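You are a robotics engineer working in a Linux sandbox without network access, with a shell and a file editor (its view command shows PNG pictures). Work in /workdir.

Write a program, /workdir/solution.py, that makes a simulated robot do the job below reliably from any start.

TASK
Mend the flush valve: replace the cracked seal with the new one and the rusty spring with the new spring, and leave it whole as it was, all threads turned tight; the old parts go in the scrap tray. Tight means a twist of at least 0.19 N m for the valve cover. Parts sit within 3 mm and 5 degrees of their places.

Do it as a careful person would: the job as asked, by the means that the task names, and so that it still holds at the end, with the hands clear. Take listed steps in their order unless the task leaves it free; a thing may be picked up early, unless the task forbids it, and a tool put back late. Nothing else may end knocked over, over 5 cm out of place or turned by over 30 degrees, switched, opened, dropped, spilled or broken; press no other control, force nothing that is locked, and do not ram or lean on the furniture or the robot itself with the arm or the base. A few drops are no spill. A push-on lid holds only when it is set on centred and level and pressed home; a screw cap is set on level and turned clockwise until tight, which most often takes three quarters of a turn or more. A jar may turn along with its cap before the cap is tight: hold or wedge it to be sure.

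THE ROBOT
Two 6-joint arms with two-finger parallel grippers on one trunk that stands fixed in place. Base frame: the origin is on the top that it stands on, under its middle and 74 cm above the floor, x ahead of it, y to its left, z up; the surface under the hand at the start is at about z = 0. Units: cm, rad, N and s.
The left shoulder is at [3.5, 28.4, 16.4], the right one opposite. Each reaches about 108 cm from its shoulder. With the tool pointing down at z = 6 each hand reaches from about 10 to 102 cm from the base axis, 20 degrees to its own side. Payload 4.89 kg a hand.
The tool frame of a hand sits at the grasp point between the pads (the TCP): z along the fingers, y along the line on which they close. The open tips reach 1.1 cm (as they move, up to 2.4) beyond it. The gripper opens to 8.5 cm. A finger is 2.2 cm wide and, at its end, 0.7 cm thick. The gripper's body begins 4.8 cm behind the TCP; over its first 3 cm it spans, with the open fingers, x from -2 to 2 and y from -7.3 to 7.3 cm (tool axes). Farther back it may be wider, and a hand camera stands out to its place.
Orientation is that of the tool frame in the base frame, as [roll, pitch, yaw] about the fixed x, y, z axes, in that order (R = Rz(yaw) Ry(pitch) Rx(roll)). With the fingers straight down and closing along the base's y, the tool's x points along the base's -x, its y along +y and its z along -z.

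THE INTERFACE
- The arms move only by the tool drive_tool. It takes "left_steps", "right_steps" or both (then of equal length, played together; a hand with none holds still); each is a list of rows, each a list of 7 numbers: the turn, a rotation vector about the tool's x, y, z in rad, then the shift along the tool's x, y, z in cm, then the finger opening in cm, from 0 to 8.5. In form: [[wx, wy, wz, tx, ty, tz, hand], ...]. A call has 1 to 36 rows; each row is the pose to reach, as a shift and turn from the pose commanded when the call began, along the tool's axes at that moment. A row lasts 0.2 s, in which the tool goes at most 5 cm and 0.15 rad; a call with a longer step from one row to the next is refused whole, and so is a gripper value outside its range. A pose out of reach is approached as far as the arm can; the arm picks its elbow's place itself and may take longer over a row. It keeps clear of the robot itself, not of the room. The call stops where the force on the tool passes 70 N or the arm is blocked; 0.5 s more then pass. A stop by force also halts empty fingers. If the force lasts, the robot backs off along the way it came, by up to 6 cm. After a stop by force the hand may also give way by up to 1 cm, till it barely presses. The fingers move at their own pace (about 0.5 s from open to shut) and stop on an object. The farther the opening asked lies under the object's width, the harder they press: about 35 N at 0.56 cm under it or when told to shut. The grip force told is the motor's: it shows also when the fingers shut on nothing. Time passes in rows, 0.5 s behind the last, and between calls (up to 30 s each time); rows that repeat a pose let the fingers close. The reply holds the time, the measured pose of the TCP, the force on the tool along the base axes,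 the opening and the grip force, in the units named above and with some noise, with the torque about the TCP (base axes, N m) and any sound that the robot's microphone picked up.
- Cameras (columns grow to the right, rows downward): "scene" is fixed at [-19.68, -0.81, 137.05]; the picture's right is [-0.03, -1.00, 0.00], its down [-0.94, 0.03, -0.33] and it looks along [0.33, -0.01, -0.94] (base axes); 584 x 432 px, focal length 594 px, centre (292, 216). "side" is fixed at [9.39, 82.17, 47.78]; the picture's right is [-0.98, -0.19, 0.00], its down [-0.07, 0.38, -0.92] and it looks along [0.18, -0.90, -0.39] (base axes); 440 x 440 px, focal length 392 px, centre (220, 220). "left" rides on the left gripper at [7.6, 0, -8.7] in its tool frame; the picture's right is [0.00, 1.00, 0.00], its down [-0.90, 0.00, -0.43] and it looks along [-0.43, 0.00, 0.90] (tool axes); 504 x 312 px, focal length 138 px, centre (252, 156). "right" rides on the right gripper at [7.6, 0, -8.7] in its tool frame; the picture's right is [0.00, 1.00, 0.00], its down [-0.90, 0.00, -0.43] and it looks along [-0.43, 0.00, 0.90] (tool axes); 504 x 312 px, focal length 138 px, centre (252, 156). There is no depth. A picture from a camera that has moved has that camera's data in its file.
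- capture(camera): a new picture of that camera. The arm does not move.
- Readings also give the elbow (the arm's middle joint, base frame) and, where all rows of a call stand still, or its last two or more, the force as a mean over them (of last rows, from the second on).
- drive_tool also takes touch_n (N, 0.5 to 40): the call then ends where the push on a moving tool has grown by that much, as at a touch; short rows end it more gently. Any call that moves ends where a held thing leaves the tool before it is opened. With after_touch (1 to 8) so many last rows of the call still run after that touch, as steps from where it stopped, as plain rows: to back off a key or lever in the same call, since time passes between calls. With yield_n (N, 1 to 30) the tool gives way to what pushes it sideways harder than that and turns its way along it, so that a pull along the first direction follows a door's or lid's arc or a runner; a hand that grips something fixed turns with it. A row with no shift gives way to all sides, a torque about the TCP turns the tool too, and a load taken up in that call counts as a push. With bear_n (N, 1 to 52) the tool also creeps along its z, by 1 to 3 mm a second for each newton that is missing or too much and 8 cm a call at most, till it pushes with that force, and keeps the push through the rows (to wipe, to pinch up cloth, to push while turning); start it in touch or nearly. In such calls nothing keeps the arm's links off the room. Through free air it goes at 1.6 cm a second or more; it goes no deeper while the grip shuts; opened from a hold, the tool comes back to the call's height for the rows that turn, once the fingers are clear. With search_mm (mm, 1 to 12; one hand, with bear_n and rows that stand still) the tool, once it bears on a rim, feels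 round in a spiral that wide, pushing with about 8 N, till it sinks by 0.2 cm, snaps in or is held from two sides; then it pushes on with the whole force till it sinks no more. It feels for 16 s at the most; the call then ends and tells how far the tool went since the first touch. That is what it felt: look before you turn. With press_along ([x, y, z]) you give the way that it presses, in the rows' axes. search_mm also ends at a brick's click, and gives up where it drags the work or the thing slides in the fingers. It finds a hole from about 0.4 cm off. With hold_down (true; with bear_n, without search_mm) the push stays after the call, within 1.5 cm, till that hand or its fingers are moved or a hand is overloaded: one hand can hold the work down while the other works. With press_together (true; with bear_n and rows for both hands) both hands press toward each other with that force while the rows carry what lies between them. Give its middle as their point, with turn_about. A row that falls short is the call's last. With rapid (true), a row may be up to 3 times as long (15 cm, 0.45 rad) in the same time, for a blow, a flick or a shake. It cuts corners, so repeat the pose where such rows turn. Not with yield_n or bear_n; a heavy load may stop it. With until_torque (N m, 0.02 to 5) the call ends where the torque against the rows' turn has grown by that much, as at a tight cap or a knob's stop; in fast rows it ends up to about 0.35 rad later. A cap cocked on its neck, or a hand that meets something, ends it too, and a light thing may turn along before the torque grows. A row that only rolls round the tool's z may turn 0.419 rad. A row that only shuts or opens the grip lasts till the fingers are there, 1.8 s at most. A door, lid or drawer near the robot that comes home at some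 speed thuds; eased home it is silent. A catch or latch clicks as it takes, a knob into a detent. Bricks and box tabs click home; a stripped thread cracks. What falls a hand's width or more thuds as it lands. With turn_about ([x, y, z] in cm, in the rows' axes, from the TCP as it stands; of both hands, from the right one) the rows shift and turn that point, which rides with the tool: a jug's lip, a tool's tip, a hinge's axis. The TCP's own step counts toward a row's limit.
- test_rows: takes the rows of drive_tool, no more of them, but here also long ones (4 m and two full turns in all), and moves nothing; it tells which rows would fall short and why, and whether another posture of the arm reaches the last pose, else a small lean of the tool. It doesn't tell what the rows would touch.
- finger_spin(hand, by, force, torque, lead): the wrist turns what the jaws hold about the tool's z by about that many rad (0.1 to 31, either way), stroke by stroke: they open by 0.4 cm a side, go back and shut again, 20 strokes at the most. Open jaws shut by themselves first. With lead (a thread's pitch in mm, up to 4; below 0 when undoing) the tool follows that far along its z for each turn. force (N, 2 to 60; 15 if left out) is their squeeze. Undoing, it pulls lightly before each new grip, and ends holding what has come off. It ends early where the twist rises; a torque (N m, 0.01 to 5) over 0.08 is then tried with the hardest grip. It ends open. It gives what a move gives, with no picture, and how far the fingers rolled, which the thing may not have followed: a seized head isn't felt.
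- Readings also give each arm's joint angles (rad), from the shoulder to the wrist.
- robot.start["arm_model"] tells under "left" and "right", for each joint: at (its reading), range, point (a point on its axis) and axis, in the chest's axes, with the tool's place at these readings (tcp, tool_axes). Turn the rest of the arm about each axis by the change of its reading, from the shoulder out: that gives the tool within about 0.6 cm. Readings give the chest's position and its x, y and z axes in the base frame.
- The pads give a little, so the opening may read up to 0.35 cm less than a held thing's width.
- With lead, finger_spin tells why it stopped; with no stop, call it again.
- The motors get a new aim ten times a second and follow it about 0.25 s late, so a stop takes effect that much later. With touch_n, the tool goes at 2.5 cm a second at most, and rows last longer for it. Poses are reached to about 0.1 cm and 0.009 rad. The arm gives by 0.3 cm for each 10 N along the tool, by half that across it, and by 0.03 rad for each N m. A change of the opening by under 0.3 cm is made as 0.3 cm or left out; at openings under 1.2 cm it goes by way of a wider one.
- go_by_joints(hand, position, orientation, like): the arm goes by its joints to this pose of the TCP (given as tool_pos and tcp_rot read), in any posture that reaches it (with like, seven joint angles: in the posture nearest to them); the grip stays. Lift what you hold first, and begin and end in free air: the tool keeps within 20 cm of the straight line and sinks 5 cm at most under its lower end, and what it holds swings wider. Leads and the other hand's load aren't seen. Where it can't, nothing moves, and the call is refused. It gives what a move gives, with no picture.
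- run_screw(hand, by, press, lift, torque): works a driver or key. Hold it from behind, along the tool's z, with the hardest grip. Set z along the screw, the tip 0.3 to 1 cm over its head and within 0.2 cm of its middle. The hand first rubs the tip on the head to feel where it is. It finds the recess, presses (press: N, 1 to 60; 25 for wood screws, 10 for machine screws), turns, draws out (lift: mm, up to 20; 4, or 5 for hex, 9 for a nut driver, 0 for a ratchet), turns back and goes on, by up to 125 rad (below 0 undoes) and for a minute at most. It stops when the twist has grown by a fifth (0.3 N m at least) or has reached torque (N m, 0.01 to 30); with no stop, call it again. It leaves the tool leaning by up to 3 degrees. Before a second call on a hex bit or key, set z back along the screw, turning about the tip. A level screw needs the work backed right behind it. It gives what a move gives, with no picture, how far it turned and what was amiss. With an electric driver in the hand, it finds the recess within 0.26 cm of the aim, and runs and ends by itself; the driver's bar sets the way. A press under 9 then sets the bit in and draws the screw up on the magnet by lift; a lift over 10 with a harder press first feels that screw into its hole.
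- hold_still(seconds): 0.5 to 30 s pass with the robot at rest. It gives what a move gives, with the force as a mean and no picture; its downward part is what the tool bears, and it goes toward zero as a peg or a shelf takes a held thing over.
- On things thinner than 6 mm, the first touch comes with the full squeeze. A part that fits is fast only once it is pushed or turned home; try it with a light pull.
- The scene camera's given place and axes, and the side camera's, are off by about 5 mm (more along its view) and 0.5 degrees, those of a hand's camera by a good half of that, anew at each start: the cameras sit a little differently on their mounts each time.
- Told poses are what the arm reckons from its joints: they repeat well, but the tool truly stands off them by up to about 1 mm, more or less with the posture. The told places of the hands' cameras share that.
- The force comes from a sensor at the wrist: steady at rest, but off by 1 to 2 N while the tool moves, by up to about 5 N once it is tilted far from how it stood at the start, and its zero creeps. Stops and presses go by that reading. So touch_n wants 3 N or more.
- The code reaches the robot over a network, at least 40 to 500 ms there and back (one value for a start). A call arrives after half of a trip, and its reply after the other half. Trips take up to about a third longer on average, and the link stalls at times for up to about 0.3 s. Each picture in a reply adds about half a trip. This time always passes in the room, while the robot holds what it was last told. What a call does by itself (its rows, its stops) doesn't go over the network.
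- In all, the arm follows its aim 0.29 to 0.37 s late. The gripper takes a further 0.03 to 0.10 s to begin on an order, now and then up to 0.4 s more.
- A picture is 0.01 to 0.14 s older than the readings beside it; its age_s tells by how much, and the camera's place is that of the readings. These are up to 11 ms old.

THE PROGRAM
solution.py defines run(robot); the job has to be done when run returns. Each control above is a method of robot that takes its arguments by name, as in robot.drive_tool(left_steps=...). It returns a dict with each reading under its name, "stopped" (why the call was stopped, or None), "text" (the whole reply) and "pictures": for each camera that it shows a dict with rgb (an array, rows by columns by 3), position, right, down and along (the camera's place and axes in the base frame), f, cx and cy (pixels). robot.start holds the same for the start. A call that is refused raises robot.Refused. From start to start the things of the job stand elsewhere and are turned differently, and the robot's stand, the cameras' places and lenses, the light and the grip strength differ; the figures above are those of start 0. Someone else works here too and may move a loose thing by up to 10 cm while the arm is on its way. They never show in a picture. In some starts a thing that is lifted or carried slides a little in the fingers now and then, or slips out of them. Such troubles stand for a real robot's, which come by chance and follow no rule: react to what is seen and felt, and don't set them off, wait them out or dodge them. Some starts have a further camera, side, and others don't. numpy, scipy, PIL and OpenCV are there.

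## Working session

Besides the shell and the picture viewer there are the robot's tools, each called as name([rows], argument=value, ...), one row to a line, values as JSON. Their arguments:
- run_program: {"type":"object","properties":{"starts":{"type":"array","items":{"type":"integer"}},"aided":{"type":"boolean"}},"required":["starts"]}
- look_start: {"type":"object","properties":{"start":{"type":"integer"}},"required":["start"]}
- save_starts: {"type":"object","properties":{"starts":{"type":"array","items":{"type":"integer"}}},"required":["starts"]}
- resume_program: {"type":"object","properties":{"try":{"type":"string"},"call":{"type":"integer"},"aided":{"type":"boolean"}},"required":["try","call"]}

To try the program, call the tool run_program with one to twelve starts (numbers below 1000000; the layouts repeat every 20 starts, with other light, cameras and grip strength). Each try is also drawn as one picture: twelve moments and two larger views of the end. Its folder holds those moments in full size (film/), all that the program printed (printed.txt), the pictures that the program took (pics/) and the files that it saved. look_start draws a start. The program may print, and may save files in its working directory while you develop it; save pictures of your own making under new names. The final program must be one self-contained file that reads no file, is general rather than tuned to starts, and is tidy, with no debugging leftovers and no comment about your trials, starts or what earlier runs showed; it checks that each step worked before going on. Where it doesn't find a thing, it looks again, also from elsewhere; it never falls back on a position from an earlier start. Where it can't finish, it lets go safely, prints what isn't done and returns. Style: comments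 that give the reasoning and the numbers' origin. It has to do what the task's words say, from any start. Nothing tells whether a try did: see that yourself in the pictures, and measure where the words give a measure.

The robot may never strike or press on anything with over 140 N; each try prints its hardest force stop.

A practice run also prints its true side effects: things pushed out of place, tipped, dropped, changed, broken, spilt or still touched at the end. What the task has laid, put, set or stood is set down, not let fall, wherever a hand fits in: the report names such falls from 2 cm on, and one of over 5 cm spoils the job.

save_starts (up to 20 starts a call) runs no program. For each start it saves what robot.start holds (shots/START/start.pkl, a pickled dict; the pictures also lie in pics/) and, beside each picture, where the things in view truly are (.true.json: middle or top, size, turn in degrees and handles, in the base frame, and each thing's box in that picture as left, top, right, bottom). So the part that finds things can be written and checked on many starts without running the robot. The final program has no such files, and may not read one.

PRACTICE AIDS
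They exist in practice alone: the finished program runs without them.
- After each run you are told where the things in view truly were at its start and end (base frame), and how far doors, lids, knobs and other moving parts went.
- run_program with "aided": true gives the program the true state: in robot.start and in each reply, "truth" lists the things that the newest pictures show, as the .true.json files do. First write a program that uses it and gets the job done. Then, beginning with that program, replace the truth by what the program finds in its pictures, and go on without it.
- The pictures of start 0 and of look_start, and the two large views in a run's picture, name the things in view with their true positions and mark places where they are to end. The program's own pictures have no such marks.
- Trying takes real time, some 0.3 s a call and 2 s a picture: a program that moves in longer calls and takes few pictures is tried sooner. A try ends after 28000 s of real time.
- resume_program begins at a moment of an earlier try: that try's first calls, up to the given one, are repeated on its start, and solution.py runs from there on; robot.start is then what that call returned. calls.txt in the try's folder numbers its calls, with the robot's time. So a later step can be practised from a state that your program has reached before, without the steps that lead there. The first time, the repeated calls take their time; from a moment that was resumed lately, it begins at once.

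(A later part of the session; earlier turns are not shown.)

```bash
cd /workdir && cat src/c_arm.py
```

```text
# ------------------------------------------------------------------------------ parts and arms

class Part:
    """A round part of the valve. Its place is the middle of whatever side it rests on."""

    def __init__(self, name, width, height, seat, colour, where="stem", bore=0.9, lean=LEAN):
        self.name, self.width, self.height, self.bore = name, width, height, bore
        self.seat = seat            # the height of its underside in the whole valve
        self.colour = colour
        self.lean = lean            # of the hand that takes it off the stem or puts it on
        self.where = where          # "stem", "bench", "hand" or "tray"
        self.place = None
        self.sure = False           # whether it is known to be at that place still
        self.upset = False          # whether it has had a mishap, so that it may be any way up
        self.turns = 0              # quarter turns from upright
        self.lying = None           # the heading of its axis while it is on its side

    @property
    def opening(self):
        """Of the fingers that go round it: more for a part on its side, whose place is less exact."""
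        return self.width + SLACK * (1 if self.lying is None else 1.7)

    @property
    def profile(self):
        """Its length and height as it rests."""
        return (self.width, self.height) if self.lying is None else (self.height, self.width)

    @property
    def radii(self):
        """Of the edges that it shows from above: its bore and its rim, which may be rounded."""
        return np.r_[self.bore / 2 + np.array([-0.08, 0]), self.width / 2 + np.linspace(-0.24, 0.08, 5)]

    def grips(self):
        """The ways to take it from the bench, surest first: (bearings, opening, span between the pads, rise).

        A rise gets the fingertips over the plate's bolts or its edge, but they have to keep 0.5 cm of an
        upright face, or pass the middle of a round side by that. A part on its side can also be taken by
        its ends, and one step of bearing askew, since the pads turn it straight.
        """
        slack, upright = self.opening - self.width, self.lying is None
        sides = [(0, self.width, self.height if upright else self.width / 2)]
        if not upright and self.height + slack < WIDE:
            sides.append((90, self.height, self.width))
        for skew, rise, share in product([0] if upright else (0, -15, 15), (0.0, 0.3, 1.1), (1, 0.5)):
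            for angle, span, top in sides:
                if 0.2 + rise + 0.5 <= top:
                    bearings = BEARINGS if upright else self.lying + np.radians(angle + skew) + np.array([0, np.pi])
                    yield bearings, span + share * slack, span, rise

    def hold(self, lean, span=None, rise=0.0):
        """Where its place is to be in the tool's frame.

        The pads' lowest corner stays 0.2 cm (twice the arm's error) over what is below, and at most
        a pad's length (3.7 cm) under its top. Its axis halves the pads 0.6 cm up, at a ring's middle.
        """
        ahead = (min(0.6 / max(np.tan(lean), 0.1), 2 * PAD * np.cos(lean)) - 0.6 * np.tan(lean)) / 2
        corner = np.array([-PAD, 0, tip_reach(span or self.width)])
        return corner + np.array([ahead, 0, -max(0.2 + rise, self.profile[1] - 3.7)]) @ tool_axes([0, 0, 0, 0, lean])

    def solid(self):
        across = self.width if self.lying is None else np.hypot(self.width, self.height)
        return Solid(self.place, self.place[2] + self.profile[1], across / 2 + 0.1)


class Arm:
    """One arm: its moves, the room that it takes up, and its camera."""

    def __init__(self, robot, side):
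        self.robot, self.side = robot, side
        self.mirror = np.array([1, 1 if side == "right" else -1, 1])
        self.base = np.add(robot.start["chest position"], robot.start["arm_model"][side]["point"][0])
        # It rests folded up over its shoulder, and gets there by way of a pose like the one it starts in.
        self.resting = [np.r_[self.base + self.mirror * place, np.pi, 0] for place in ([44, 13.4, 28], [18, 13.4, 50])]
        # The other arm as it rests, 84 cm to the side: its shoulder, its upper arm, and all the rest.
        pieces = (0, 77, (0, 14), 9, 24), (-3, 70, (0, 0), 9, 64), (6, 77, (28, 14), 64, 99)
        self.other = [Solid(self.base + self.mirror * [x, y, 0], top, 7.0, size, bottom=bottom)
                      for x, y, size, bottom, top in pieces]
        self.load = self.hold = self.span = None    # the held part, its place in the tool's frame, its span
        self.opening = WIDE
        self.wall_behind = True
        self.trail = []     # the ways that it has come, each a list of poses
        self.mount, self.bolts, self.stems = np.zeros(6), [], None
        self.tips = {}      # where the stem's tip was seen to be, by the leaning hand's bearing
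        self.reply = robot.start
        self.axes = self.read_axes()

    def read(self, name):
        return np.array(self.reply[f"{self.side}_{name}"], float)

    def read_axes(self):
        return Rotation.from_euler("xyz", self.read("tcp_rot")).as_matrix()

    @property
    def pose(self):
        x, y, z = self.axes.T
        return np.array([*self.read("tool_pos"), np.arctan2(y[0], -y[1]), np.arctan2(x[2], -z[2])])

    def load_place(self):
        return self.read("tool_pos") + self.read_axes() @ self.hold

    def in_tool(self, point):
        return (point - self.read("tool_pos")) @ self.read_axes()

    # Moving

    def rows_for(self, poses, openings=None):
        poses = np.array(poses)
        turns = Rotation.from_matrix(self.axes.T @ tool_axes(poses)).as_rotvec()
        for before, turn in zip(turns, turns[1:]):
            if np.linalg.norm(turn - before) > np.pi:       # past half a turn the vector must not flip
                turn *= 1 - 2 * np.pi / np.linalg.norm(turn)
        return np.c_[turns, (poses[:, :3] - self.read("tool_pos")) @ self.axes, openings or [self.opening] * len(poses)]

    def send(self, rows, **options):
        """Play the rows, and tell whether the touch or twist that was asked for ended them."""
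        try:
            self.reply = self.robot.drive_tool(**{f"{self.side}_steps": np.array(rows, float).tolist()}, **options)
        except self.robot.Refused as refusal:
            raise NoWay(f"a move was refused: {refusal}") from None
        # Rows count from the commanded axes, which no reading tells. So they are reckoned along, and
        # drawn toward the readings, which scatter round them by 0.009 rad; a stop sets them anew.
        reckoned = self.axes @ Rotation.from_rotvec(rows[-1][:3]).as_matrix()
        off = Rotation.from_matrix(reckoned.T @ self.read_axes()).as_rotvec()
        self.axes = reckoned @ Rotation.from_rotvec(off * (1 if np.linalg.norm(off) > 0.03 else 0.1)).as_matrix()
        if self.load and self.read("finger_gap") < self.span - 0.8:
            raise Slipped(f"the {self.load.name} has slipped out of the fingers")
        if any("out of reach" in key for key in self.reply):
            raise NoWay(f"the {self.side} arm fell short of a pose")
        if "blocked" in (self.reply["stopped"] or ""):
            raise NoWay(self.reply["stopped"])
        if self.reply["stopped"] and not options:
            raise Setback(self.reply["stopped"])
        return bool(self.reply["stopped"])

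    def move(self, *poses, step=FAST, opening=None, **options):
        """Go straight from pose to pose. Corners are given twice, since the arm lags and would cut them.

        A new opening is taken after the first pose, where the fingers are clear of what they let go.
        """
        start, path, openings = self.pose, [], []
        start[3] = poses[0][3] - wrap(poses[0][3] - start[3])
        for pose in poses:
            path += path[-1:] + between(start, pose, step, TURN_STEP)
            openings += [self.opening] * (len(path) - len(openings))
            start, self.opening = pose, self.opening if opening is None else opening
        return any(self.send(self.rows_for(path[k:k + MAX_ROWS], openings[k:k + MAX_ROWS]), **options)
                   for k in range(0, len(path), MAX_ROWS))

    def plumb(self, *legs, **options):
        """Go straight up or down, by legs of (rise, step)."""
        path = [self.pose]
        for rise, step in legs:
            path += between(path[-1], path[-1] + rise * RISE, step, TURN_STEP)
        return any(self.send(self.rows_for(path[k:k + MAX_ROWS]), **options) for k in range(1, len(path), MAX_ROWS))

    def roll(self, angle, rise=0.0, step=ROLL_STEP, **options):
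        """Turn the upright hand about its axis, anticlockwise from above for angles over 0."""
        count = max(int(np.ceil(abs(angle) / step)), 1)
        shares = np.arange(1, min(count, MAX_ROWS) + 1) / count
        return self.send([[0, 0, -angle * s, 0, 0, -rise * s, self.opening] for s in shares], **options)

    def set_fingers(self, opening):
        self.opening = opening
        self.send([[0, 0, 0, 0, 0, 0, opening]])

    def settle(self):
        """Wait a row, since the arm is still up to 0.1 cm short of its pose when a long move ends."""
        self.set_fingers(self.opening)

    def grip(self, part, place, span=None):
        """Take hold of the part at that place, and check by the opening that it is there."""
        hold = self.in_tool(place) * [1, 0, 1]      # the fingers draw it to their middle
        opening, self.span = self.opening, span or part.width
        self.set_fingers(0.0)
        width = float(self.read("finger_gap"))
        # A lying spring may be caught across its corners.
        if not -0.5 < width - self.span < (0.35 if part.lying is None else 1.0):
            self.set_fingers(opening)
            raise Missed(f"the fingers shut to {width:.1f} cm, so they haven't got the {part.name}")
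        self.load, self.hold = part, hold
        part.where = "hand"

    def release(self, where, opening=None):
        part, place = self.load, self.load_place()
        part.where, part.place, part.sure, self.load = where, place, True, None
        self.set_fingers(opening or part.opening)

    def reaches(self, poses):
        """Whether the robot finds the way in reach and clear of itself."""
        start, path = self.pose, []
        for pose in poses:
            path += between(start, pose, 30, 0.6)
            start = pose
        try:
            reply = self.robot.test_rows(**{f"{self.side}_steps": self.rows_for(path).tolist()})
        except self.robot.Refused:
            return False
        return "fall short" not in reply["text"]

    # The room that it takes up

    def links(self, poses):
        """Balls round wrist and forearm, their radii, the last joint's angle, and the reach to spare.

        By the arm model: the wrist's middle lies 24.2 cm behind the TCP and 13.4 cm beside the
        arm's plane, the joint before it 10 cm further back; upper arm 42.5 cm, forearm 39.2 cm.
        The left arm is reckoned as the mirror image of the right.
        """
        axes = tool_axes(poses)
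        x, z = axes[..., 0] * self.mirror, axes[..., 2] * self.mirror
        wrist = (poses[:, :3] - self.base) * self.mirror - 24.2 * z
        span = np.hypot(wrist[:, 0], wrist[:, 1])
        ahead = heading(np.arctan2(wrist[:, 1], wrist[:, 0]) - np.arcsin(13.4 / np.maximum(span, 13.4)))
        aside = np.cross(UP, ahead)
        pivot = np.cross(z, aside)
        pivot /= np.linalg.norm(pivot, axis=1, keepdims=True)
        end = wrist - 10 * pivot - 13.4 * aside
        length = np.linalg.norm(end, axis=1)
        slope = np.arctan2(end[:, 2], (end * ahead).sum(1))
        slope += np.arccos(np.clip((42.5 ** 2 + length ** 2 - 39.2 ** 2) / (2 * 42.5 * length), -1, 1))
        elbow = 42.5 * (np.cos(slope)[:, None] * ahead + np.sin(slope)[:, None] * UP)
        balls = [wrist, wrist - 3 * z, wrist - 5 * pivot, wrist - 11 * pivot, end + 7 * aside, end - 2 * aside]
        balls += [end + share * (elbow - end) for share in np.linspace(0.1, 1, 7)]
        twist = np.arctan2((np.cross(x, pivot) * z).sum(1), -(pivot * x).sum(1))
        # To the folded or stretched arm, to the last joint's stop at 3.05 rad (0.1 rad counts as 1 cm), and to
        # where a wall may be: ahead of where the hands start, or behind the arm as it rests.
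        rear = elbow[:, 0] + np.minimum(13.8 * aside[:, 0], 0)
        spare = np.min([span - 15.5, length - 13, 81 - length, 10 * (3.05 - np.abs(twist)),
                        55 - wrist[:, 0], rear + (23.5 if self.wall_behind else 99)], axis=0)
        return np.stack(balls, 1) * self.mirror + self.base, np.full(len(balls), 5.5), twist, spare

    def raised(self, pose, height):
        """The pose brought to that height, or as far toward it as is in easy reach and clear of the other arm."""
        poses = np.linspace(pose, pose + (height - pose[2]) * RISE, 16)
        spare, gap = self.links(poses)[3], self.clearance(poses, self.opening, [])
        free = np.logical_and.accumulate(spare >= min(spare[0], 0)) & (spare > 1)
        return poses[max(np.flatnonzero(free & (gap > np.clip(gap[0] - 0.3, 0.2, 2.5))), default=0)]

    def hand_balls(self, opening):
        """Balls (x, y, z, radius) that fill fingers, gripper and camera, in the tool's frame."""
        tip, half = tip_reach(opening), opening / 2
        finger = [(x, half + 0.4, tip - back, 0.5) for x in (-0.7, 0.7) for back in (0.45, 1.4)]
        finger += [(0, half + 0.9, tip - 2.8, 1.3), (0, half + 1.3, tip - 4.6, 1.7), (0, half + 1.2, tip - 6.4, 2.0),
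                   (0, half / 2 + 2.6, -8.0, 2.3)]
        body = [(0, 0, -6.8, 2.0), (0, 0, -11, 4.2), (-3.6, 0, -9.5, 2.4), (0, 0, -15, 4.6), (0, 0, -19.5, 4.8),
                (8.2, 0, -10, 2.2), (5.5, 0, -11.5, 1.5)]
        return np.array(finger + [(x, -y, z, r) for x, y, z, r in finger] + body)

    def clearance(self, poses, opening, solids):
        """For each pose, the gap between arm or load and the nearest solid; -99 where the pose can't be had."""
        poses, hand = np.array(poses), self.hand_balls(opening)
        if self.load:
            hand = np.vstack([hand, [*self.hold, self.load.width / 2]])
        links, radii, _, spare = self.links(poses)
        balls = np.concatenate([poses[:, None, :3] + hand[:, :3] @ tool_axes(poses).transpose(0, 2, 1), links], 1)
        radii = np.r_[hand[:, 3], radii]
        gaps = np.min([solid.distance(balls) for solid in solids + self.other], axis=0) - radii
        # Only the fingers may come close to the bench itself.
        aloft = (balls[..., 2] - radii > 0.5) | (np.r_[hand[:, 2], np.full(links.shape[1], -99)] > -6)
        return np.where((spare > 0) & aloft.all(1), gaps.min(1), -99)

    # Its camera

    def view(self, picture):
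        """The picture as a View, with the hand's own outline marked as covered."""
        view = View(picture, self.mount)
        opening = float(self.read("finger_gap"))
        tip, half = tip_reach(opening), opening / 2
        # Cuts through a finger from its tip back: half its width, its inner and outer side, and the cut's z.
        slices = [(PAD, half, half + 0.8, tip), (1.4, half, half + 2.6, tip - 3.6),
                  (2.0, half - 1, half + 3.4, tip - 6), (2.0, 0, 6.5, -8.5)]
        pieces = [[(x, sign * y, z) for wide, *ys, z in pair for x in (-wide, wide) for y in ys]
                  for pair in zip(slices, slices[1:]) for sign in (-1, 1)]
        pieces.append([(x, y, z) for wide, z in ((2.0, -4.8), (4.0, -8.5)) for x in (-wide, wide) for y in (-4, 4)])
        for piece in pieces:
            view.shade(view.covered, self.read("tool_pos") + np.array(piece) @ self.read_axes().T)
        return view

    def look(self):
        self.settle()
        return self.view(self.robot.capture(camera=self.side)["pictures"][self.side])

    def learn(self, view, middle, yaw):
        """Add the bolts that the view shows, and fit the camera's mount and the valve's axis to all so far.

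        The axis is fitted once for the upright hand and once for the leaning one, because the arm
        truly stands off its readings by up to 0.1 cm, according to its posture. Returns the plate's yaw.
        """
        leaning = int(self.pose[4] > LEAN / 2)
        for index, guess in enumerate(middle + turned(BOLTS, yaw)):
            pixel = find_bolt(view, guess)
            if pixel is not None:
                self.bolts.append((view.told, leaning, index, (pixel - view.centre) / view.focal))

        def misfit(x):
            # All in units of their spread: mount 0.005 rad and 0.3 cm, postures 0.05 cm, bolts 0.15 px.
            errors = [x[:3] / 0.005, x[3:6] / 0.3, (x[6:8] - x[8:10]) / 0.05, x[6:8] - middle[:2], x[10:] - yaw]
            corners = turned(BOLTS, x[10])
            for told, posture, k, ray in self.bolts:
                axes, eye = corrected(*told, x)
                local = axes @ (at_height(x[6 + 2 * posture:], 0) + corners[k] - eye)
                errors.append((local[:2] / local[2] - ray) * view.focal / 0.15)
            return np.concatenate(errors)

        fit = least_squares(misfit, np.r_[self.mount, middle[:2], middle[:2], yaw], loss="soft_l1", f_scale=1.5).x
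        self.mount, self.stems = fit[:6], (at_height(fit[6:], 0), at_height(fit[8:], 0))
        return fit[10]

    def tips_at(self, bearing):
        return self.tips.setdefault(int(np.argmin(np.abs(wrap(BEARINGS - bearing)))), [])

    def stem(self, part, z, bearing=None):
        """The point of the valve's axis at that height, for the posture in which the part is held.

        Best is the tip itself, seen from the very pose in which a ring is later seen in the hand:
        then the errors of arm and camera are the same in both, and cancel.
        """
        tips = self.tips_at(self.pose[3] if bearing is None else bearing)
        return at_height(np.median(tips, axis=0) if tips and part.lean else self.stems[int(part.lean > 0)], z)
```

```bash
cd /workdir && sed -n 1,430p src/d_job.py
```

```text
# ------------------------------------------------------------------------------------ the job

class Bench:
    """What stands where, and how an arm gets about without touching it."""

    def __init__(self, robot, parts):
        self.robot, self.parts = robot, parts
        self.valve = self.tray = self.leaflet = None    # each (middle, yaw)
        self.pipe_sides = (-1, 1)
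        self.ground = plane(BENCH, 60, 1.0)
        self.bare = np.zeros(self.ground.shape[:2], bool)

    def fixed_views(self):
        """New pictures from the cameras that don't ride on a hand."""
        views = []
        for name in ("scene", "side"):
            if name in self.robot.start["pictures"]:
                with suppress(Setback):
                    views.append(View(self.robot.capture(camera=name)["pictures"][name]))
        return views

    def valve_solids(self):
        middle, yaw = self.valve
        solids = [Solid(middle, PLATE[2] + 0.25, size=PLATE, yaw=yaw), Solid(middle, 8.5, 2.9)]
        # The inlet pipe, 2.9 cm thick at its nut, lies across the plate and ends 7.4 cm from the stem.
        solids += [Solid(middle + side * 3.7 * heading(yaw + np.pi / 2), 6.7, 1.2, (0.5, 5), yaw, bottom=3.7, bevel=1.2)
                   for side in self.pipe_sides]
        return solids + [Solid(middle, 15.7, 2.9), Solid(middle, 18.9, 1.7)]

    def tray_solids(self):
        """The tray's four walls."""
        middle, yaw = self.tray
        return [Solid(middle + (TRAY[k % 2] / 2 - 0.2) * heading(yaw + k * np.pi / 2), TRAY[2],
                      size=(0.4, TRAY[1 - k % 2]), yaw=yaw + k * np.pi / 2) for k in range(4)]

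    def solids(self, but=None, valve=True):
        """Everything on the bench, leaving out one part or the valve where the hand is meant to meet it."""
        # The foot, bracket and pole of the robot's head, and the feet of its arms.
        solids = [Solid([0, 0], 8, 4.7), Solid([-0.5, 0], 11.5, size=(15, 5), bottom=8), Solid([0, 0], 30, 1.5)]
        solids += [Solid(model["point"][0], 22, 7.0) for model in self.robot.start["arm_model"].values()]
        if self.valve and valve:
            solids += self.valve_solids()
        if self.tray:
            solids += self.tray_solids()
        if self.leaflet:
            # Its slope as a flight of steps; the prop reaches 5 cm further back.
            (middle, yaw), (width, depth, height) = self.leaflet, LEAFLET
            for share in np.arange(8) / 8:
                front, back = (share - 0.5) * depth, depth / 2 + 5
                solids.append(Solid(middle + (front + back) / 2 * heading(yaw), (share + 1 / 8) * height, 1.0,
                                    size=(back - front, width), yaw=yaw))
        return solids + [part.solid() for part in self.parts
                         if part is not but and part.where in ("bench", "tray") and part.sure]

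    def floor(self, place):
        """The height of what a part rests on at that place."""
        for (middle, yaw), size, height in ((self.valve, PLATE, PLATE[2]), (self.tray, TRAY, TRAY_FLOOR)):
            if Solid(middle, 0, size=size, yaw=yaw).level_distance(place) < 0:
                return height
        return 0.0

    def screens(self, but):
        """The solids that can hide a part or be taken for it. It may lie on the plate, so of that only the bolts."""
        screens = [solid for solid in self.solids(but) if solid.top > PLATE[2] + 0.3 or solid.radius > 0]
        screens += [Solid(head, head[2], 0.4, bottom=PLATE[2]) for head in self.valve[0] + turned(BOLTS, self.valve[1])]
        if but.colour is rust:      # shadows in the tray have that very tone
            screens.append(Solid(self.tray[0], TRAY[2], size=TRAY, yaw=self.tray[1]))
        return screens

    def sightings(self, views, part, near, reach):
        """Places where the part seems to be, likeliest first. The views speak for or against each other's."""
        screens, found = self.screens(part), []
        blobs = [blob for view in views for blob in find_blobs(view, part, near, reach, screens)]
        for doubt, place, _ in blobs:
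            patch = plane(at_height(place, part.height / 2), 2.5, 0.25)     # the cameras differ by up to 2 cm
            doubt += sum(view.shows(patch, screens).all() and mat(view.tones(patch)).mean() > 0.98 for view in views)
            if doubt < 2 and apart(place, near) < reach:
                found.append((doubt - 0.4 * sum(apart(place, blob[1]) < 2 for blob in blobs), place))
        return [place for _, place in sorted(found, key=lambda item: item[0])]

    def review(self, view):
        """Note the bare ground that the view shows, and follow up parts that someone has moved."""
        self.bare |= mat(view.tones(self.ground)) & view.shows(self.ground)
        for part in self.parts:
            if part.where != "bench" or part.place is None:
                continue
            top = plane(part.place + part.profile[1] * UP, part.width / 2 + 0.5, 0.2)
            if (apart(part.place, view.eye) < 1.2 * (view.eye[2] - part.height)
                    and view.shows(top, self.screens(part)).all() and mat(view.tones(top)).mean() > 0.95):
                part.sure = False
            if not part.sure:
                for place in self.sightings([view], part, part.place, 13)[:1]:
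                    part.place, part.sure = place, True

    def parking_places(self, arm, part):
        """Bare spots for the part, best first: near the valve, with room for the hand all round."""
        room = cv2.distanceTransform(cv2.medianBlur(np.uint8(self.bare), 3), cv2.DIST_L2, 5)
        cost = apart(self.ground, self.valve[0]) + 2 * np.maximum(28 - apart(self.ground, arm.base), 0)
        cost += 4 * np.maximum(16 - self.ground[..., 0], 0) + 2 * np.maximum(apart(self.ground, arm.base) - 65, 0)
        for solid in self.solids(part):
            gap = solid.level_distance(self.ground)
            room = np.minimum(room, gap)
            cost += 3 * np.maximum(part.width / 2 + (9 if max(solid.top, part.height) > 5 else 6) - gap, 0)
        cost[room < part.width / 2 + 3.5] = np.inf
        places = []
        while len(places) < 6 and np.isfinite(cost.min()):
            places.append(self.ground.reshape(-1, 3)[cost.argmin()])
            cost[apart(self.ground, places[-1]) < 6] = np.inf
        return places

    def route(self, arm, goal):
        """Poses that lead up, across and down to the goal, if possible 2 cm clear of all things; or None."""
        start, solids = arm.pose, self.solids()
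        turn = wrap(goal[3] - start[3])
        # Nothing loose is taller than the cover, so going over that height misses what was moved unseen.
        lowest = (10 + (np.linalg.norm(arm.hold) if arm.load else 2.5)) * (apart(start, goal) > 9)
        level = max(start[2], goal[2], lowest)
        heights = np.r_[np.arange(level, max(level, 44) + 1, 4), np.arange(level - 4, max(lowest, start[2]), -4)]
        widest, best = 0.1, None
        for swing in (0, 14):       # a way that bends outward keeps off the robot's own feet
            for angle in (turn, turn - np.copysign(2 * np.pi, turn)):
                end = np.r_[goal[:3], start[3] + angle, goal[4]]
                for height in heights:
                    first, last = arm.raised(start, height), arm.raised(end, height)
                    bend = arm.raised((first + last) / 2 + [swing, 0, 0, 0, 0], height)
                    poses = np.array([first] + between(first, bend, 2, 0.15) + between(bend, last, 2, 0.15))
                    if np.abs(np.diff(arm.links(poses)[2])).max() > 1:      # across the last joint's stop
                        continue
                    way = [first] + [bend] * (not np.allclose(bend, (first + last) / 2)) + [last, end]
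                    gaps = arm.clearance(poses, arm.opening, solids)
                    # It may begin or end closer to something, but not come closer on the way.
                    ends = [gap for gap, pose in ((gaps[0], start), (gaps[-1], end)) if abs(height - pose[2]) < 1]
                    if gaps.min() >= max(min([2.0] + ends), -1) - 0.05:
                        return way
                    if gaps.min() > widest:
                        widest, best = gaps.min(), way
        return best

    def approach(self, arm, choices, opening, solids):
        """Go to the first pose of the best choice (a list of poses for the work there); return it, or None.

        Best is the one with most room, up to 2.5 cm, and then the one with least turning of the wrist.
        """
        twist_now = arm.links(arm.pose[None])[2][0]
        ranked = []
        for poses in choices:
            dense = np.array(poses[:1] + [p for a, b in zip(poses, poses[1:]) for p in between(a, b, 2.5, 0.3)])
            over = np.array([poses[0] + rise * RISE for rise in np.arange(0, max(22 - poses[0][2], 1), 4)])
            gap = arm.clearance(np.vstack([dense, over]), opening, solids).min()
            twist, spare = arm.links(dense)[2:]
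            if gap > 0.15 and spare.min() > 1.5:
                ranked.append((min(gap, 2.5) - 0.3 * abs(twist[0] - twist_now)
                               - max(np.abs(twist).max() - 2.0, 0), poses))
        for _, poses in sorted(ranked, key=lambda item: -item[0])[:24]:
            way = self.route(arm, poses[0])
            if way:
                poses = [pose + (way[-1][3] - poses[0][3]) * ROLL for pose in poses]
                # The work is tried 0.5 cm to each side as well, since the last look may shift it.
                sways = [poses[-1] + [*(0.5 * side), 0, 0] for side in heading(np.arange(4) * np.pi / 2)]
                if arm.reaches(way + poses[1:] + sways):
                    arm.trail.append([np.r_[arm.pose[:3], way[0][3:]]] + way)
                    arm.move(*way, opening=None if arm.load else opening)
                    return poses
        return None

    def go(self, arm, choices, opening, solids):
        """The same where there is nothing else to try."""
        poses = self.approach(arm, choices, opening, solids)
        if poses is None:
            raise NoWay(f"the {arm.side} arm finds no clear way")
        return poses


class Job:
    def __init__(self, robot):
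        self.robot = robot
        self.button = Part("push button", 3.4, 2.3, 16.5, grey, lean=0.0)
        self.cover = Part("valve cover", 5.5, 8.3, 7.3, grey, lean=0.0)
        self.retainer = Part("spring retainer", 2.55, 1.0, 14.0, blue)
        self.old_spring = Part("rusty spring", 1.85, 2.0, 12.0, rust, bore=1.3)
        self.strainer = Part("strainer", 3.05, 1.1, 10.9, white)
        self.piston = Part("piston", 3.55, 1.4, 9.5, brass)
        self.old_seal = Part("cracked seal", 3.8, 1.0, 8.5, grey)
        self.new_seal = Part("new seal", 3.8, 1.0, 8.5, red, where="bench")
        self.new_spring = Part("new spring", 1.85, 2.0, 12.0, grey, where="bench", bore=1.3)
        self.steps = [(self.button, "bench"), (self.cover, "bench"), (self.retainer, "bench"),
                      (self.old_spring, "tray"), (self.strainer, "bench"), (self.piston, "bench"),
                      (self.old_seal, "tray")]
        self.steps += [(part, "stem") for part in (self.new_seal, self.piston, self.strainer, self.new_spring,
                                                   self.retainer, self.cover, self.button)]
        self.undone = 0.0       # how far the cover has risen on its thread
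        self.bench = Bench(robot, list(dict.fromkeys(part for part, _ in self.steps)))
        self.arm, self.idle = Arm(robot, "right"), Arm(robot, "left")

    # Finding things

    def rest(self, arm):
        """Fold the arm up, out of the other's way. From a dead end it first goes back as it came."""
        while not (poses := self.bench.approach(arm, [arm.resting], WIDE, self.bench.solids())):
            if not arm.trail or apart(arm.trail[-1][-1], arm.pose) > 1:
                raise NoWay(f"the {arm.side} arm finds no way to its rest")
            arm.move(*arm.trail.pop()[-2::-1])
        arm.move(poses[1])

    def change_arms(self):
        self.rest(self.arm)
        self.arm, self.idle = self.idle, self.arm
        self.arm.move(self.arm.resting[0])

    def look_down(self, point, height, lean=0.0):
        """A picture from plumb over the point at that height or, where there is no room, from higher or aside."""
        for rise, aside, lean in ((0, 0, lean), (8, 0, LEAN), (0, 7, LEAN), (12, 0, 0.0)):
            choices = [[pose_for(at_height(point, height + rise) - aside * heading(bearing), EYE, bearing, lean)]
                       for bearing in BEARINGS]
            if self.bench.approach(self.arm, choices, WIDE, self.bench.solids()):
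                return self.arm.look()
        raise NoWay(f"the {self.arm.side} arm can't look where it should")

    def sweep(self):
        """Pictures from high over one part of the bench after another."""
        for point in ((25, 0), (28, -20), (28, 20), (45, 0), (40, -38), (40, 38), (12, -14), (12, 14)):
            with suppress(NoWay):
                yield self.look_down(point, 42)

    def find_fixtures(self, views):
        """Look for valve and tray as far as they aren't known, and tell whether both are now."""
        bench = self.bench
        bench.valve = bench.valve or find_rectangle(views, navy, PLATE, at_height(BENCH, PLATE[2]), 55)
        bench.tray = bench.tray or find_rectangle(views, orange, TRAY, at_height(BENCH, TRAY[2] / 2), 55)
        return bench.valve and bench.tray

    def find_valve(self):
        """Close pictures of the valve. Where one arm doesn't get them, the other searches anew."""
        for _ in range(3):
            try:
                if self.find_fixtures([]) or any(self.find_fixtures([view]) for view in self.sweep()):
                    return self.gauge()
            except Setback as setback:
                print(f"Setback: {setback}.")
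            self.change_arms()
            self.bench.valve = None
        raise GiveUp("the valve or the scrap tray is nowhere to be seen")

    def survey(self):
        """Find valve, tray, leaflet and new parts, and choose the arm."""
        bench, views = self.bench, []
        for name, read in (("scene", View), (self.arm.side, self.arm.view), (self.idle.side, self.idle.view)):
            with suppress(Setback):
                views.append(read(self.robot.start["pictures"][name]))
        bench.leaflet = find_leaflet(views)
        # No camera sees what the elbows would meet, but the leaflet is propped up on the bench's wall side.
        self.arm.wall_behind = self.idle.wall_behind = not bench.leaflet or bench.leaflet[0][0] < self.arm.base[0]
        # The free ground is on the side away from the tray, so the arm of that side does the work.
        if self.find_fixtures(views) and bench.tray[0][1] < bench.valve[0][1]:
            self.arm, self.idle = self.idle, self.arm
        self.rest(self.idle)
        close = self.find_valve()
        bench.leaflet = find_leaflet(views + close)
        middle, yaw = bench.valve
        # The pipe is on the side where less of the mat shows at the place of its nut.
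        ends = {side: plane(at_height(middle + side * 6.0 * heading(yaw + np.pi / 2), 5.2), 0.6, 0.3)
                for side in (-1, 1)}
        bench.pipe_sides = [min(ends, key=lambda side: sum(
            (mat(view.tones(ends[side])) & view.shows(ends[side])).mean() for view in views[:1] + close))]
        for view in views + close:
            bench.bare |= mat(view.tones(bench.ground)) & view.shows(bench.ground)
        # The new parts are found now, so that nothing is set down in their way.
        for part in (self.new_seal, self.new_spring):
            places = bench.sightings(views[:1] + close, part, middle, 42)
            if len(places) > 1 and apart(places[0], places[1]) < 2:
                part.place, part.sure = places[0], True
            else:
                with suppress(Setback):
                    self.locate(part)

    def roll_room(self):
        """How far the upright hand can roll from here, clockwise (below 0) and anticlockwise."""
        arm, solids = self.arm, self.bench.solids(valve=False)
        limits = []
        for sense in (-1, 1):
            angles = sense * np.arange(0, 6, 0.1)
            poses = arm.pose + angles[:, None] * ROLL
            clear = (arm.clearance(poses, WIDE, solids) > 1) & (arm.links(poses)[3] > 1)
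            angles = angles[np.logical_and.accumulate(clear)]
            limits.append(next((a for a in angles[::-4] if arm.reaches([arm.pose + a * ROLL])), 0.0))
        return limits

    def gauge(self):
        """Measure the valve's axis for this arm. Seen from all round it, the camera's own error cancels."""
        arm, bench = self.arm, self.bench
        over = at_height(bench.valve[0], 23.5)      # the open tips pass 3.5 cm over the button
        bench.go(arm, [[np.r_[over, bearing, 0]] for bearing in BEARINGS], WIDE, bench.solids())
        low, high = self.roll_room()
        span = min(high - low, 1.5 * np.pi)
        views = []
        for angle in [(low + high + span) / 2] + [-span / 3] * 3:
            arm.roll(angle)
            views.append(arm.look())
        plate = find_rectangle(views, navy, PLATE, at_height(over, PLATE[2]), 14)
        if plate is None:
            raise Setback("the valve isn't where it seemed to be")
        arm.bolts = []
        for view in views:
            yaw = arm.learn(view, *plate)
        if len(arm.bolts) < 6:
            arm.stems = None
            raise Setback("too few of the valve's bolts can be seen")
        bench.valve = arm.stems[0], yaw
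        for view in views:
            view.axes, view.eye = corrected(*view.told, arm.mount)
        return views

    def leads(self, part):
        """Places to look for the part: where it was, then what ever wider looks suggest."""
        bench = self.bench
        if part.sure:
            yield part.place
        part.sure = False
        if part.place is not None:
            last = part.place
            with suppress(NoWay):
                yield from bench.sightings([self.look_down(last, 34)], part, last, 24)[:2]
        yield from bench.sightings(bench.fixed_views(), part, bench.valve[0], 55)[:3]
        for view in self.sweep():
            yield from bench.sightings([view] + bench.fixed_views()[:1], part, view.eye, 40)[:2]

    def locate(self, part):
        """Find the part, looking from so high that the hand is clear of it however it lies."""
        tried, beyond_reach = [], None
        for place in self.leads(part):
            if any(apart(place, other) < 2 for other in tried):
                continue
            tried.append(place)
            for _ in range(3):
                try:
                    view = self.look_down(place, 25, part.lean)
                except NoWay as no_way:
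                    if part.sure and not part.upset:    # the other arm is tried before any search
                        raise
                    beyond_reach = no_way
                    break
                self.bench.review(view)
                blobs = find_blobs(view, part, place, 14, self.bench.screens(part))
                if not blobs:
                    break
                # One that is where it was expected goes before a slightly better one elsewhere.
                _, seen, outline = min(blobs, key=lambda blob: blob[0] + 0.5 * (apart(blob[1], place) > 1.5))
                offset, place = apart(seen, place), seen
                if offset < 1.5:
                    part.place, part.sure = at_height(place, self.bench.floor(place)), True
                    if part.upset:
                        top, _ = find_circle(view, part.place + part.height * UP, part.radii, 0.7)
                        part.turns, part.lying = find_posture(view, part, top, outline)
                    return self.examine(part, view)
            part.sure = False
        raise beyond_reach or Lost(f"the {part.name} is nowhere to be seen")

    def examine(self, part, view):
        """Measure the part in a picture from plumb above, where an upright one shows true circles."""
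        blobs = [blob for blob in find_blobs(view, part, part.place, 8, self.bench.screens(part))
                 if apart(blob[1], part.place) < 1.5]
        if not blobs:
            raise Setback(f"the {part.name} isn't where it was")
        place = at_height(blobs[0][1], part.place[2])
        top, _ = find_circle(view, place + part.height * UP, part.radii, 0.7)
        part.place = top - part.height * UP if part.lying is None else place

    # Taking parts

    def go_over_stem(self, part):
        """Bring the hand over the stem, turned so that it can go down to the part's seat."""
        arm, solids = self.arm, self.bench.solids(valve=False)
        hold, high = (arm.hold, OVER_STEM) if arm.load else (part.hold(part.lean), OVER_STEM + 1.2 * (not part.lean))
        choices = [[pose_for(arm.stem(part, z, bearing), hold, bearing, part.lean) for z in (high, min(part.seat, 8.5))]
                   for bearing in BEARINGS]
        known = [poses for poses in choices if part.lean and arm.tips_at(poses[0][3])]
        if not self.bench.approach(arm, known, part.opening, solids):
            self.bench.go(arm, choices, part.opening, solids)

    def grip_on_stem(self, part):
        """Take hold of the topmost part on its seat."""
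        arm = self.arm
        self.go_over_stem(part)
        view = arm.look()
        arm.learn(view, *self.bench.valve)
        self.bench.review(view)
        if part in (self.retainer, self.strainer, self.piston):     # on these the dark tip stands out
            tip, clear = find_circle(view, at_height(arm.stems[1], STEM_TOP), [0.3, 0.35, 0.4], 0.35)
            if clear > 0.4:
                arm.tips_at(arm.pose[3]).append(tip)
        seat = arm.stem(part, part.seat + min(self.undone, THREAD) * (part is self.cover))
        if arm.move(pose_for(seat, part.hold(part.lean), arm.pose[3], part.lean), step=BRISK, touch_n=6):
            raise Setback(f"the hand met something on its way down to the {part.name}")
        arm.grip(part, seat)

    def take_off(self, part):
        """Lift the topmost part off the stem."""
        arm = self.arm
        self.grip_on_stem(part)
        if part is self.cover:
            self.unscrew()
        if part is self.button:
            arm.plumb((1.2, 0.3))       # a push fit: the arm's give makes this up to 40 N
        if arm.plumb((OVER_STEM - arm.load_place()[2], BRISK), touch_n=15):
            raise Setback(f"the {part.name} sticks on the stem")

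    def regrip_cover(self, angle):
        """Let go of the cover, roll the hand by that angle, and grip it again at the proper height."""
        arm, cover = self.arm, self.cover
        place = arm.stem(cover, cover.seat + np.clip(self.undone, 0, THREAD))
        arm.release("stem")
        arm.roll(angle, place[2] + cover.hold(0.0)[2] - arm.pose[2])
        arm.grip(cover, place)

    def unscrew(self):
        """Undo the cover stroke by stroke, rising with its thread, till a light pull lifts it."""
        arm = self.arm
        back, ahead = self.roll_room()
        stroke = ahead - back
        for _ in range(12):
            if self.undone > THREAD:
                level = arm.pose[2]
                if not arm.plumb((0.8, 0.2), touch_n=8):        # its weight is 2.4 N
                    return
                arm.plumb((level - arm.pose[2], BRISK))
            self.regrip_cover(back)
            arm.roll(stroke, np.clip(THREAD - self.undone, 0, PITCH * stroke / (2 * np.pi)))
            self.undone += PITCH * stroke / (2 * np.pi)
            back = -stroke
        raise Setback("the valve cover doesn't come off")
```

```bash
cd /workdir && sed -n 431,840p src/d_job.py
```

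```text
    @staticmethod
    def gripping(part, bearing, lean, span, rise):
        """Poses for a last look at the part, for the fingertips 1.5 cm over its top, and for the grip.

        The hand comes in along its fingers, the way that takes least room.
        """
        low = pose_for(part.place, part.hold(lean, span, rise), bearing, lean)
        entry = low.copy()
        entry[:3] -= tool_axes(low)[:, 2] * (min(part.profile[1] - rise, 3.7) + 1.5) / np.cos(lean)
        return [entry if lean else pose_for(part.place + (part.profile[1] + 15) * UP, EYE, bearing, 0.0), entry, low]

    def pick_up(self, part, first_guess=True):
        """Take the part from where it was found. Returns lean, span and rise of the grip that had room."""
        arm, bench = self.arm, self.bench
        leans = dict.fromkeys([0.0 if part.turns else part.lean, 0.0, LEAN / 2, LEAN, TIP_FROM])
        for (bearings, opening, span, rise), lean in product(part.grips(), leans):
            choices = [self.gripping(part, bearing, lean, span, rise) for bearing in bearings]
            if bench.approach(arm, choices, opening, bench.solids(part)):
                break
        else:
            raise Crowded(f"the {arm.side} hand has no room to grip the {part.name}")
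        self.examine(part, arm.look())
        _, entry, low = self.gripping(part, arm.pose[3], lean, span, rise)
        arm.move(entry, entry, step=2.5)
        if arm.move(low, step=0.4, touch_n=4):
            raise Setback(f"the hand met something on its way down to the {part.name}")
        try:
            arm.grip(part, part.place, span)
        except Missed:
            if part.lying is None or not first_guess:
                raise
            # A lying part's outline doesn't always tell its ends from its sides.
            arm.move(entry, step=1.5)
            part.lying += np.pi / 2
            return self.pick_up(part, False)
        arm.move(entry, step=1.5)
        return lean, span, rise

    def fetch(self, part):
        """End with the part upright in the hand, held as the stem needs it. Out of a corner it is moved first."""
        for _ in range(5):
            self.locate(part)
            if self.pick_up(part) == (part.lean, part.width, 0) and not part.turns and part.place[2] < PLATE[2]:
                return
            self.park(part.turns if self.arm.span == part.width else 0)
        raise Setback(f"the {part.name} can't be stood upright")

    # Putting parts down

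    def lower_onto(self, floor):
        """Lower the held part till it rests, and check that it does so at about the floor's height."""
        arm, part = self.arm, self.arm.load
        # It may sit higher in the fingers than reckoned, so the way ends only where they would touch down.
        beyond = max(part.profile[1] - 3.7, 0) + 0.6
        if not arm.plumb((floor + 0.8 - arm.load_place()[2], BRISK), (-0.8 - beyond, GENTLE), touch_n=3.5):
            raise Setback(f"the {part.name} found nothing to rest on")
        # It may have slid down in the fingers, but not by more than they held of it.
        if arm.load_place()[2] > floor + min(0.8 * part.profile[1], 2):
            raise Setback(f"something is in the way under the {part.name}")

    def park(self, turns=0):
        """Set the held part on a bare spot of the bench, and give it that many quarter turns there."""
        arm, part = self.arm, self.arm.load
        for place in self.bench.parking_places(arm, part):
            choices = [[pose_for(place + z * UP, arm.hold, bearing, arm.pose[4]) for z in (4, 0)]
                       for bearing in BEARINGS]
            if turns:
                choices = [poses + self.tipping(part, place, poses[0][3]) for poses in choices]
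            if self.bench.approach(arm, choices, part.opening, self.bench.solids()):
                self.lower_onto(0)
                arm.release("bench")
                part.place[2], part.lying = 0, None if part.lying is None else arm.pose[3]
                for _ in range(turns):
                    self.tip_over(part)
                return
        raise NoWay(f"there is no room for the {part.name}")

    @staticmethod
    def tipping(part, place, bearing):
        """Poses that give the part a quarter turn: over it, gripping it, lifted, turned, and set down.

        It is held as deep as lets the pads' one corner clear the bench before, and the other after.
        """
        (length, height), tip = part.profile, tip_reach(part.width)
        down, ahead = (-tool_axes([0, 0, 0, 0, lean])[2] for lean in (TIP_FROM, TIP_TO))
        middle = (down * (down @ [-PAD, 0, tip] - min(height / 2 - 0.2, 1.4))
                  + ahead * (ahead @ [PAD, 0, tip] - min(length / 2 - 0.1, 1.4)))
        high = np.hypot(length, height) / 2 + 1.2
        stages = [(height + 2, TIP_FROM), (height / 2, TIP_FROM), (high, TIP_FROM),
                  (high, TIP_TO), (length / 2, TIP_TO)]
        return [pose_for(place + z * UP, middle, bearing, lean) for z, lean in stages]

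    def tip_over(self, part):
        """Give the part that was just set down a quarter turn about the line on which the fingers close."""
        arm = self.arm
        over, low, lifted, tipped, rested = self.tipping(part, part.place, arm.pose[3])
        arm.move(arm.pose + 2 * RISE, over, opening=part.opening)
        arm.move(low, step=0.35, touch_n=4)
        arm.grip(part, part.place)
        arm.move(lifted, tipped, step=1.5)
        arm.hold = (part.place - rested[:3]) @ tool_axes(rested)
        part.lying = rested[3] if part.lying is None else None
        self.lower_onto(0)
        arm.release("bench")
        part.place[2] = 0

    def find_tray(self):
        """Look at the tray again, since it is loose and may have been moved. Returns the picture."""
        arm, bench, screens = self.arm, self.bench, []
        if arm.load:
            # Seen 0.3 rad off the fingers' direction, it is amid the picture and 10 cm clear of the held part.
            lean, height = arm.pose[4], 26
            eyes = at_height(bench.tray[0], height) - height * np.tan(lean - 0.3) * heading(BEARINGS)
            choices = [[pose_for(eye, EYE, bearing, lean)] for eye, bearing in zip(eyes, BEARINGS)]
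            bench.go(arm, choices, arm.opening, bench.solids())
            view, held = arm.look(), arm.load_place()
            screens.append(Solid(held, held[2] + arm.load.width, arm.load.width / 2 + 0.5, bottom=held[2]))
        else:
            view = self.look_down(bench.tray[0], 25, arm.pose[4])
        tray = find_rectangle([view], orange, TRAY, at_height(bench.tray[0], 0.8 * TRAY[2]), 24)
        tray = tray or find_rectangle([view] + bench.fixed_views(), orange, TRAY, at_height(BENCH, TRAY[2] / 2), 55)
        if tray is None:
            raise NoWay(f"the {arm.side} arm doesn't get to see the scrap tray")
        for part in bench.parts:
            place = find_in_tray(view, part, tray, screens) if part.where == "tray" else None
            if place is not None and apart(place, part.place) > part.width:     # else the hand knew it better
                part.place = place
        bench.tray = tray
        return view

    def scrap(self):
        """Set the held part down in the tray, where the fingers have most room to open."""
        arm, part = self.arm, self.arm.load
        self.find_tray()
        middle, yaw = self.bench.tray
        opening = arm.read("finger_gap") + 1.0
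        # The small spring goes toward one end, which leaves the rest to the seal.
        shifts = (-3.6, 3.6) if part is self.old_spring else (-3, -2, -1, 1, 2, 3)
        choices = [[pose_for(at_height(middle + shift * heading(yaw), z), arm.hold, yaw + bearing, arm.pose[4])
                    for z in (TRAY[2] + 1, TRAY_FLOOR)] for shift in shifts for bearing in BEARINGS]
        self.bench.go(arm, choices, opening, self.bench.solids())
        self.lower_onto(TRAY_FLOOR)
        arm.release("bench", opening)
        self.find_tray()
        if self.bench.floor(part.place) != TRAY_FLOOR:
            raise Setback(f"the scrap tray isn't under the {part.name}")
        part.where = "tray"

    # Building up

    def thread_on(self, meets, rests):
        """Lead the held part down the stem, given its underside's height as it meets the tip and as it rests."""
        arm, part = self.arm, self.arm.load
        seated = rests + min(0.8 * part.height, 0.5 * (meets - rests))      # it may have slid down in the fingers
        for attempt in range(5):
            # The bore has only 0.1 cm of play. Where it lands on the tip, the hand feels round for the way in.
            aim = arm.stem(part, meets + 0.6) + 0.2 * (attempt > 1) * heading(attempt * 2 * np.pi / 3)
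            touched = arm.move(pose_for(aim, arm.hold, arm.pose[3], part.lean), step=BRISK, touch_n=6)
            if (touched or arm.plumb((-1.3, 0.15), touch_n=6)) and arm.load_place()[2] > seated:
                arm.send([[0] * 6 + [arm.opening]] * 2, bear_n=7, search_mm=5, press_along=(-UP @ arm.axes).tolist())
            for _ in range(3):      # a stop may come from rubbing on the stem
                depth = arm.load_place()[2] - rests
                if depth > 0.25:
                    arm.plumb((min(0.6 - depth, 0), BRISK), (-min(depth, 0.6) - 0.6, GENTLE), touch_n=7)
            # The seat's height proves the stack below, whose thinnest part measures 1 cm.
            if arm.load_place()[2] < rests - 0.45:
                raise Setback(f"the {part.name} finds nothing to rest on")
            if arm.load_place()[2] < seated:
                return
            if arm.plumb((max(meets + 0.6 - arm.load_place()[2], 0.6), BRISK), touch_n=15):
                break
        raise Setback(f"the {part.name} doesn't go down the stem")

    def centre_spring(self):
        """Lift the seated spring a little, feel the stem from four sides, and set it down midway.

        Its wide bore has 0.3 cm of play to each side, which would use up all that the task allows.
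        """
        arm, play = self.arm, 0.3
        middle = arm.pose + 0.5 * RISE
        for side in heading(middle[3] + np.array([0, np.pi / 2])):
            side, ends = np.r_[side, 0, 0], []
            for sense in (-1, 1):
                arm.move(middle, middle + sense * 2.5 * play * side, step=GENTLE, touch_n=3.5)
                ends.append((arm.pose - middle) @ side)
            if abs(np.ptp(ends) - 2 * play) < play / 2:     # else a stop didn't come from the stem
                middle += np.mean(ends) * side
        arm.move(middle, middle - 1.1 * RISE, step=GENTLE, touch_n=4)

    def fit_ring(self):
        """See how the held ring sits in the fingers, and lead it to its seat."""
        arm, part = self.arm, self.arm.load
        view = arm.look()
        arm.learn(view, *self.bench.valve)
        top = arm.load_place() + part.height * UP
        seen, clear = find_circle(view, top, part.radii, 0.7)
        if clear > 0.3:
            arm.hold = arm.in_tool(seen - part.height * UP)
        self.thread_on(STEM_TOP, part.seat)
        if part is self.new_spring:
            self.centre_spring()
        arm.release("stem")

    def fit_cover(self):
        """Set the cover on its thread, run it down clockwise, and tighten it by the measured twist."""
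        arm, cover = self.arm, self.cover
        arm.settle()
        self.thread_on(STEM_TOP - cover.height + 0.6, cover.seat + THREAD)     # its roof is 0.6 cm thick
        self.undone = THREAD
        ahead, back = self.roll_room()
        stroke = back - ahead
        for _ in range(12):
            self.regrip_cover(back)
            before = arm.links(arm.pose[None])[2][0]
            snug = arm.roll(-stroke, step=0.3, bear_n=4, until_torque=0.15)
            back = abs(arm.links(arm.pose[None])[2][0] - before)
            self.undone -= PITCH * back / (2 * np.pi)
            if snug:
                break
        self.regrip_cover(back)
        arm.release("stem")
        idle = arm.read("torque")[2]
        arm.grip(cover, arm.stem(cover, cover.seat))
        # The twist rises over the last half radian, to 0.4 N m where the cover bottoms.
        twists = [0.0]
        while len(twists) < 30 and twists[-1] < 0.42:
            arm.roll(-0.04)
            twists.append(arm.read("torque")[2] - idle)
        arm.release("stem")
        # Cocked on its thread it would also be stiff, but a turn or more too soon.
        if max(twists) < TIGHT or self.undone > PITCH:
            raise Setback("the valve cover doesn't get tight")
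        print(f"The valve cover took a twist of {max(twists):.2f} N m.")

    def fit_button(self):
        """Set the button on the stem's tip, press it home with the fingertips, and try it with a light pull."""
        arm, button = self.arm, self.button
        arm.settle()
        self.thread_on(STEM_TOP, button.seat + 0.1)
        holding = arm.pose
        holding[2] = button.seat + button.hold(0.0)[2]
        over = holding + (button.seat + button.height + tip_reach(0) + 0.6 - holding[2]) * RISE
        # A push fit takes up to 24 N, more than a weak grip would pass on.
        for push in (24, 32):
            arm.release("stem")
            arm.move(over)
            arm.set_fingers(0.0)
            arm.plumb((-2.2, 0.2), touch_n=push)
            arm.move(over)
            arm.set_fingers(button.opening)
            arm.move(holding, step=BRISK, touch_n=6)
            arm.grip(button, arm.stem(button, button.seat))
            # Home, it holds 19 N; loose, it would come along with its own 0.5 N.
            if arm.plumb((0.5, 0.06), touch_n=4):
                arm.release("stem")
                return
            arm.plumb((-0.7, GENTLE), touch_n=4)
        raise Setback("the push button doesn't snap home")

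    # The whole

    def lies_well(self, part, goal):
        """Find a part that has gone astray on its way to bench or tray, and tell whether it got there even so."""
        bench = self.bench
        if goal == "tray" and apart(part.place, bench.tray[0]) < 20:
            view = self.find_tray()
            place = find_in_tray(view, part, bench.tray, bench.solids(part))
            if place is not None and not (part.sure and bench.floor(part.place) != TRAY_FLOOR):
                part.place, part.sure = place, True
                return True
        self.locate(part)
        return (bench.floor(part.place) == TRAY_FLOOR) == (goal == "tray")

    def attempt(self, part, goal):
        """One try at bringing the part from wherever it is to the bench, the tray or the stem."""
        if self.arm.stems is None:
            self.gauge()
        if part.where == "stem":
            self.take_off(part)
        elif goal == "stem":
            self.fetch(part)
        elif self.lies_well(part, goal):
            part.where = goal
            return
        else:
            self.pick_up(part)
        if goal == "bench":
            self.park()
        elif goal == "tray":
            self.scrap()
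        else:
            self.go_over_stem(part)
            {self.cover: self.fit_cover, self.button: self.fit_button}.get(part, self.fit_ring)()
            self.back_off()

    def make_room(self, part):
        """Move a neighbour away from a part that the hand can't get at; tell whether there was one."""
        bench, span = self.bench, 15        # what the leaning hand covers
        others = [other for other in bench.parts if other is not part and other.where == "bench"
                  and other.sure and apart(other.place, part.place) < span]
        if others:
            other = min(others, key=lambda other: apart(other.place, part.place) - other.height)
            self.locate(other)
            self.pick_up(other)
            bench.bare[apart(bench.ground, part.place) < span] = False
            self.park()
        return bool(others)

    def transfer(self, part, goal):
        """Bring one part to its goal, beginning anew after each setback; tell whether it got there."""
        far = self.bench.tray[0] if goal == "tray" else part.place if goal == "stem" else None
        # Beyond 72 cm a leaning hand has few bearings left.
        swap = far is not None and apart(far, self.arm.base) > 72 > apart(far, self.idle.base)
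        tries, crowded = 0, False
        while tries < 10 and self.arm.reply["time_s"] < TIME_LIMIT:
            try:
                if tries:
                    self.let_go()
                if swap and not (crowded and self.make_room(part)):
                    self.change_arms()
                self.attempt(part, goal)
                return True
            except Setback as setback:
                print(f"Setback: {setback}.")
                tries += 3 if isinstance(setback, Lost) else 1
                swap = isinstance(setback, (NoWay, Lost))       # the other arm reaches and sees other places
                crowded = isinstance(setback, Crowded) and not crowded
                self.take_stock(self.arm.load or part, setback)
        return False

    def take_stock(self, part, setback):
        """Note where the part is likeliest to be after the setback."""
        valve = self.bench.valve[0]
        if isinstance(setback, Slipped):
            self.arm.release("stem" if apart(self.arm.load_place(), valve) < 0.6 else "bench")
            part.place[2], part.sure, part.turns, part.lying = 0, False, 0, None
        elif isinstance(setback, Missed) and part.where == "stem":
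            part.where, part.place, part.sure = "bench", valve, False
        elif isinstance(setback, Lost) and part.place is not None and apart(part.place, valve) < 3:
            part.where = "stem"
        part.upset = True

    def back_off(self):
        """Lift the hand clear of the work. A part that sticks on the stem is left there, as far down as it goes."""
        arm = self.arm
        if not self.bench.valve or apart(arm.pose, self.bench.valve[0]) > 3:
            arm.move(arm.raised(arm.pose, max(arm.pose[2], 8)))
        elif not arm.load:
            arm.plumb((max(STEM_TOP + 5 - arm.pose[2], 0), FAST))
        elif arm.plumb((max(OVER_STEM - arm.load_place()[2], 0), BRISK), touch_n=12):
            arm.plumb((arm.load.seat - arm.load_place()[2], 2 * GENTLE), touch_n=6)
            arm.release("stem")
            self.back_off()

    def let_go(self):
        """Get the hand empty and clear, without dropping what it holds."""
        arm = self.arm
        self.back_off()
        if not arm.load:
            return
        try:
            self.park()
        except NoWay:       # then it goes onto whatever is under it
            arm.plumb((-0.5 - arm.load_place()[2], 2 * GENTLE), touch_n=4)
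            arm.release("stem" if apart(arm.load_place(), self.bench.valve[0]) < 0.6 else "bench")
        self.back_off()

    def mend(self):
        self.survey()
        for part, goal in list(self.steps):
            if self.transfer(part, goal):
                self.steps.remove((part, goal))
                print(f"The {part.name} is {'in' if goal == 'tray' else 'on'} the {goal}.")
            elif goal == "tray" and part.where != "stem":
                self.let_go()       # the valve can be mended all the same
            else:
                raise GiveUp(f"the {part.name} can't be brought to the {goal}")

    def stand_down(self):
        """End with the hands empty and clear, however the job went."""
        for _ in range(3):
            try:
                self.let_go()
                self.rest(self.arm)
                return
            except Setback as setback:
                print(f"Setback: {setback}.")
                if isinstance(setback, Slipped):
                    self.arm.load = None


def run(robot):
    job = Job(robot)
    try:
        job.mend()
    except (GiveUp, Setback) as reason:
        print(f"Giving up: {reason}.")
    job.stand_down()
    if job.steps:
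        print("Not done:", ", ".join(f"the {part.name} to the {goal}" for part, goal in job.steps))
    else:
        print("The valve is mended.")
```

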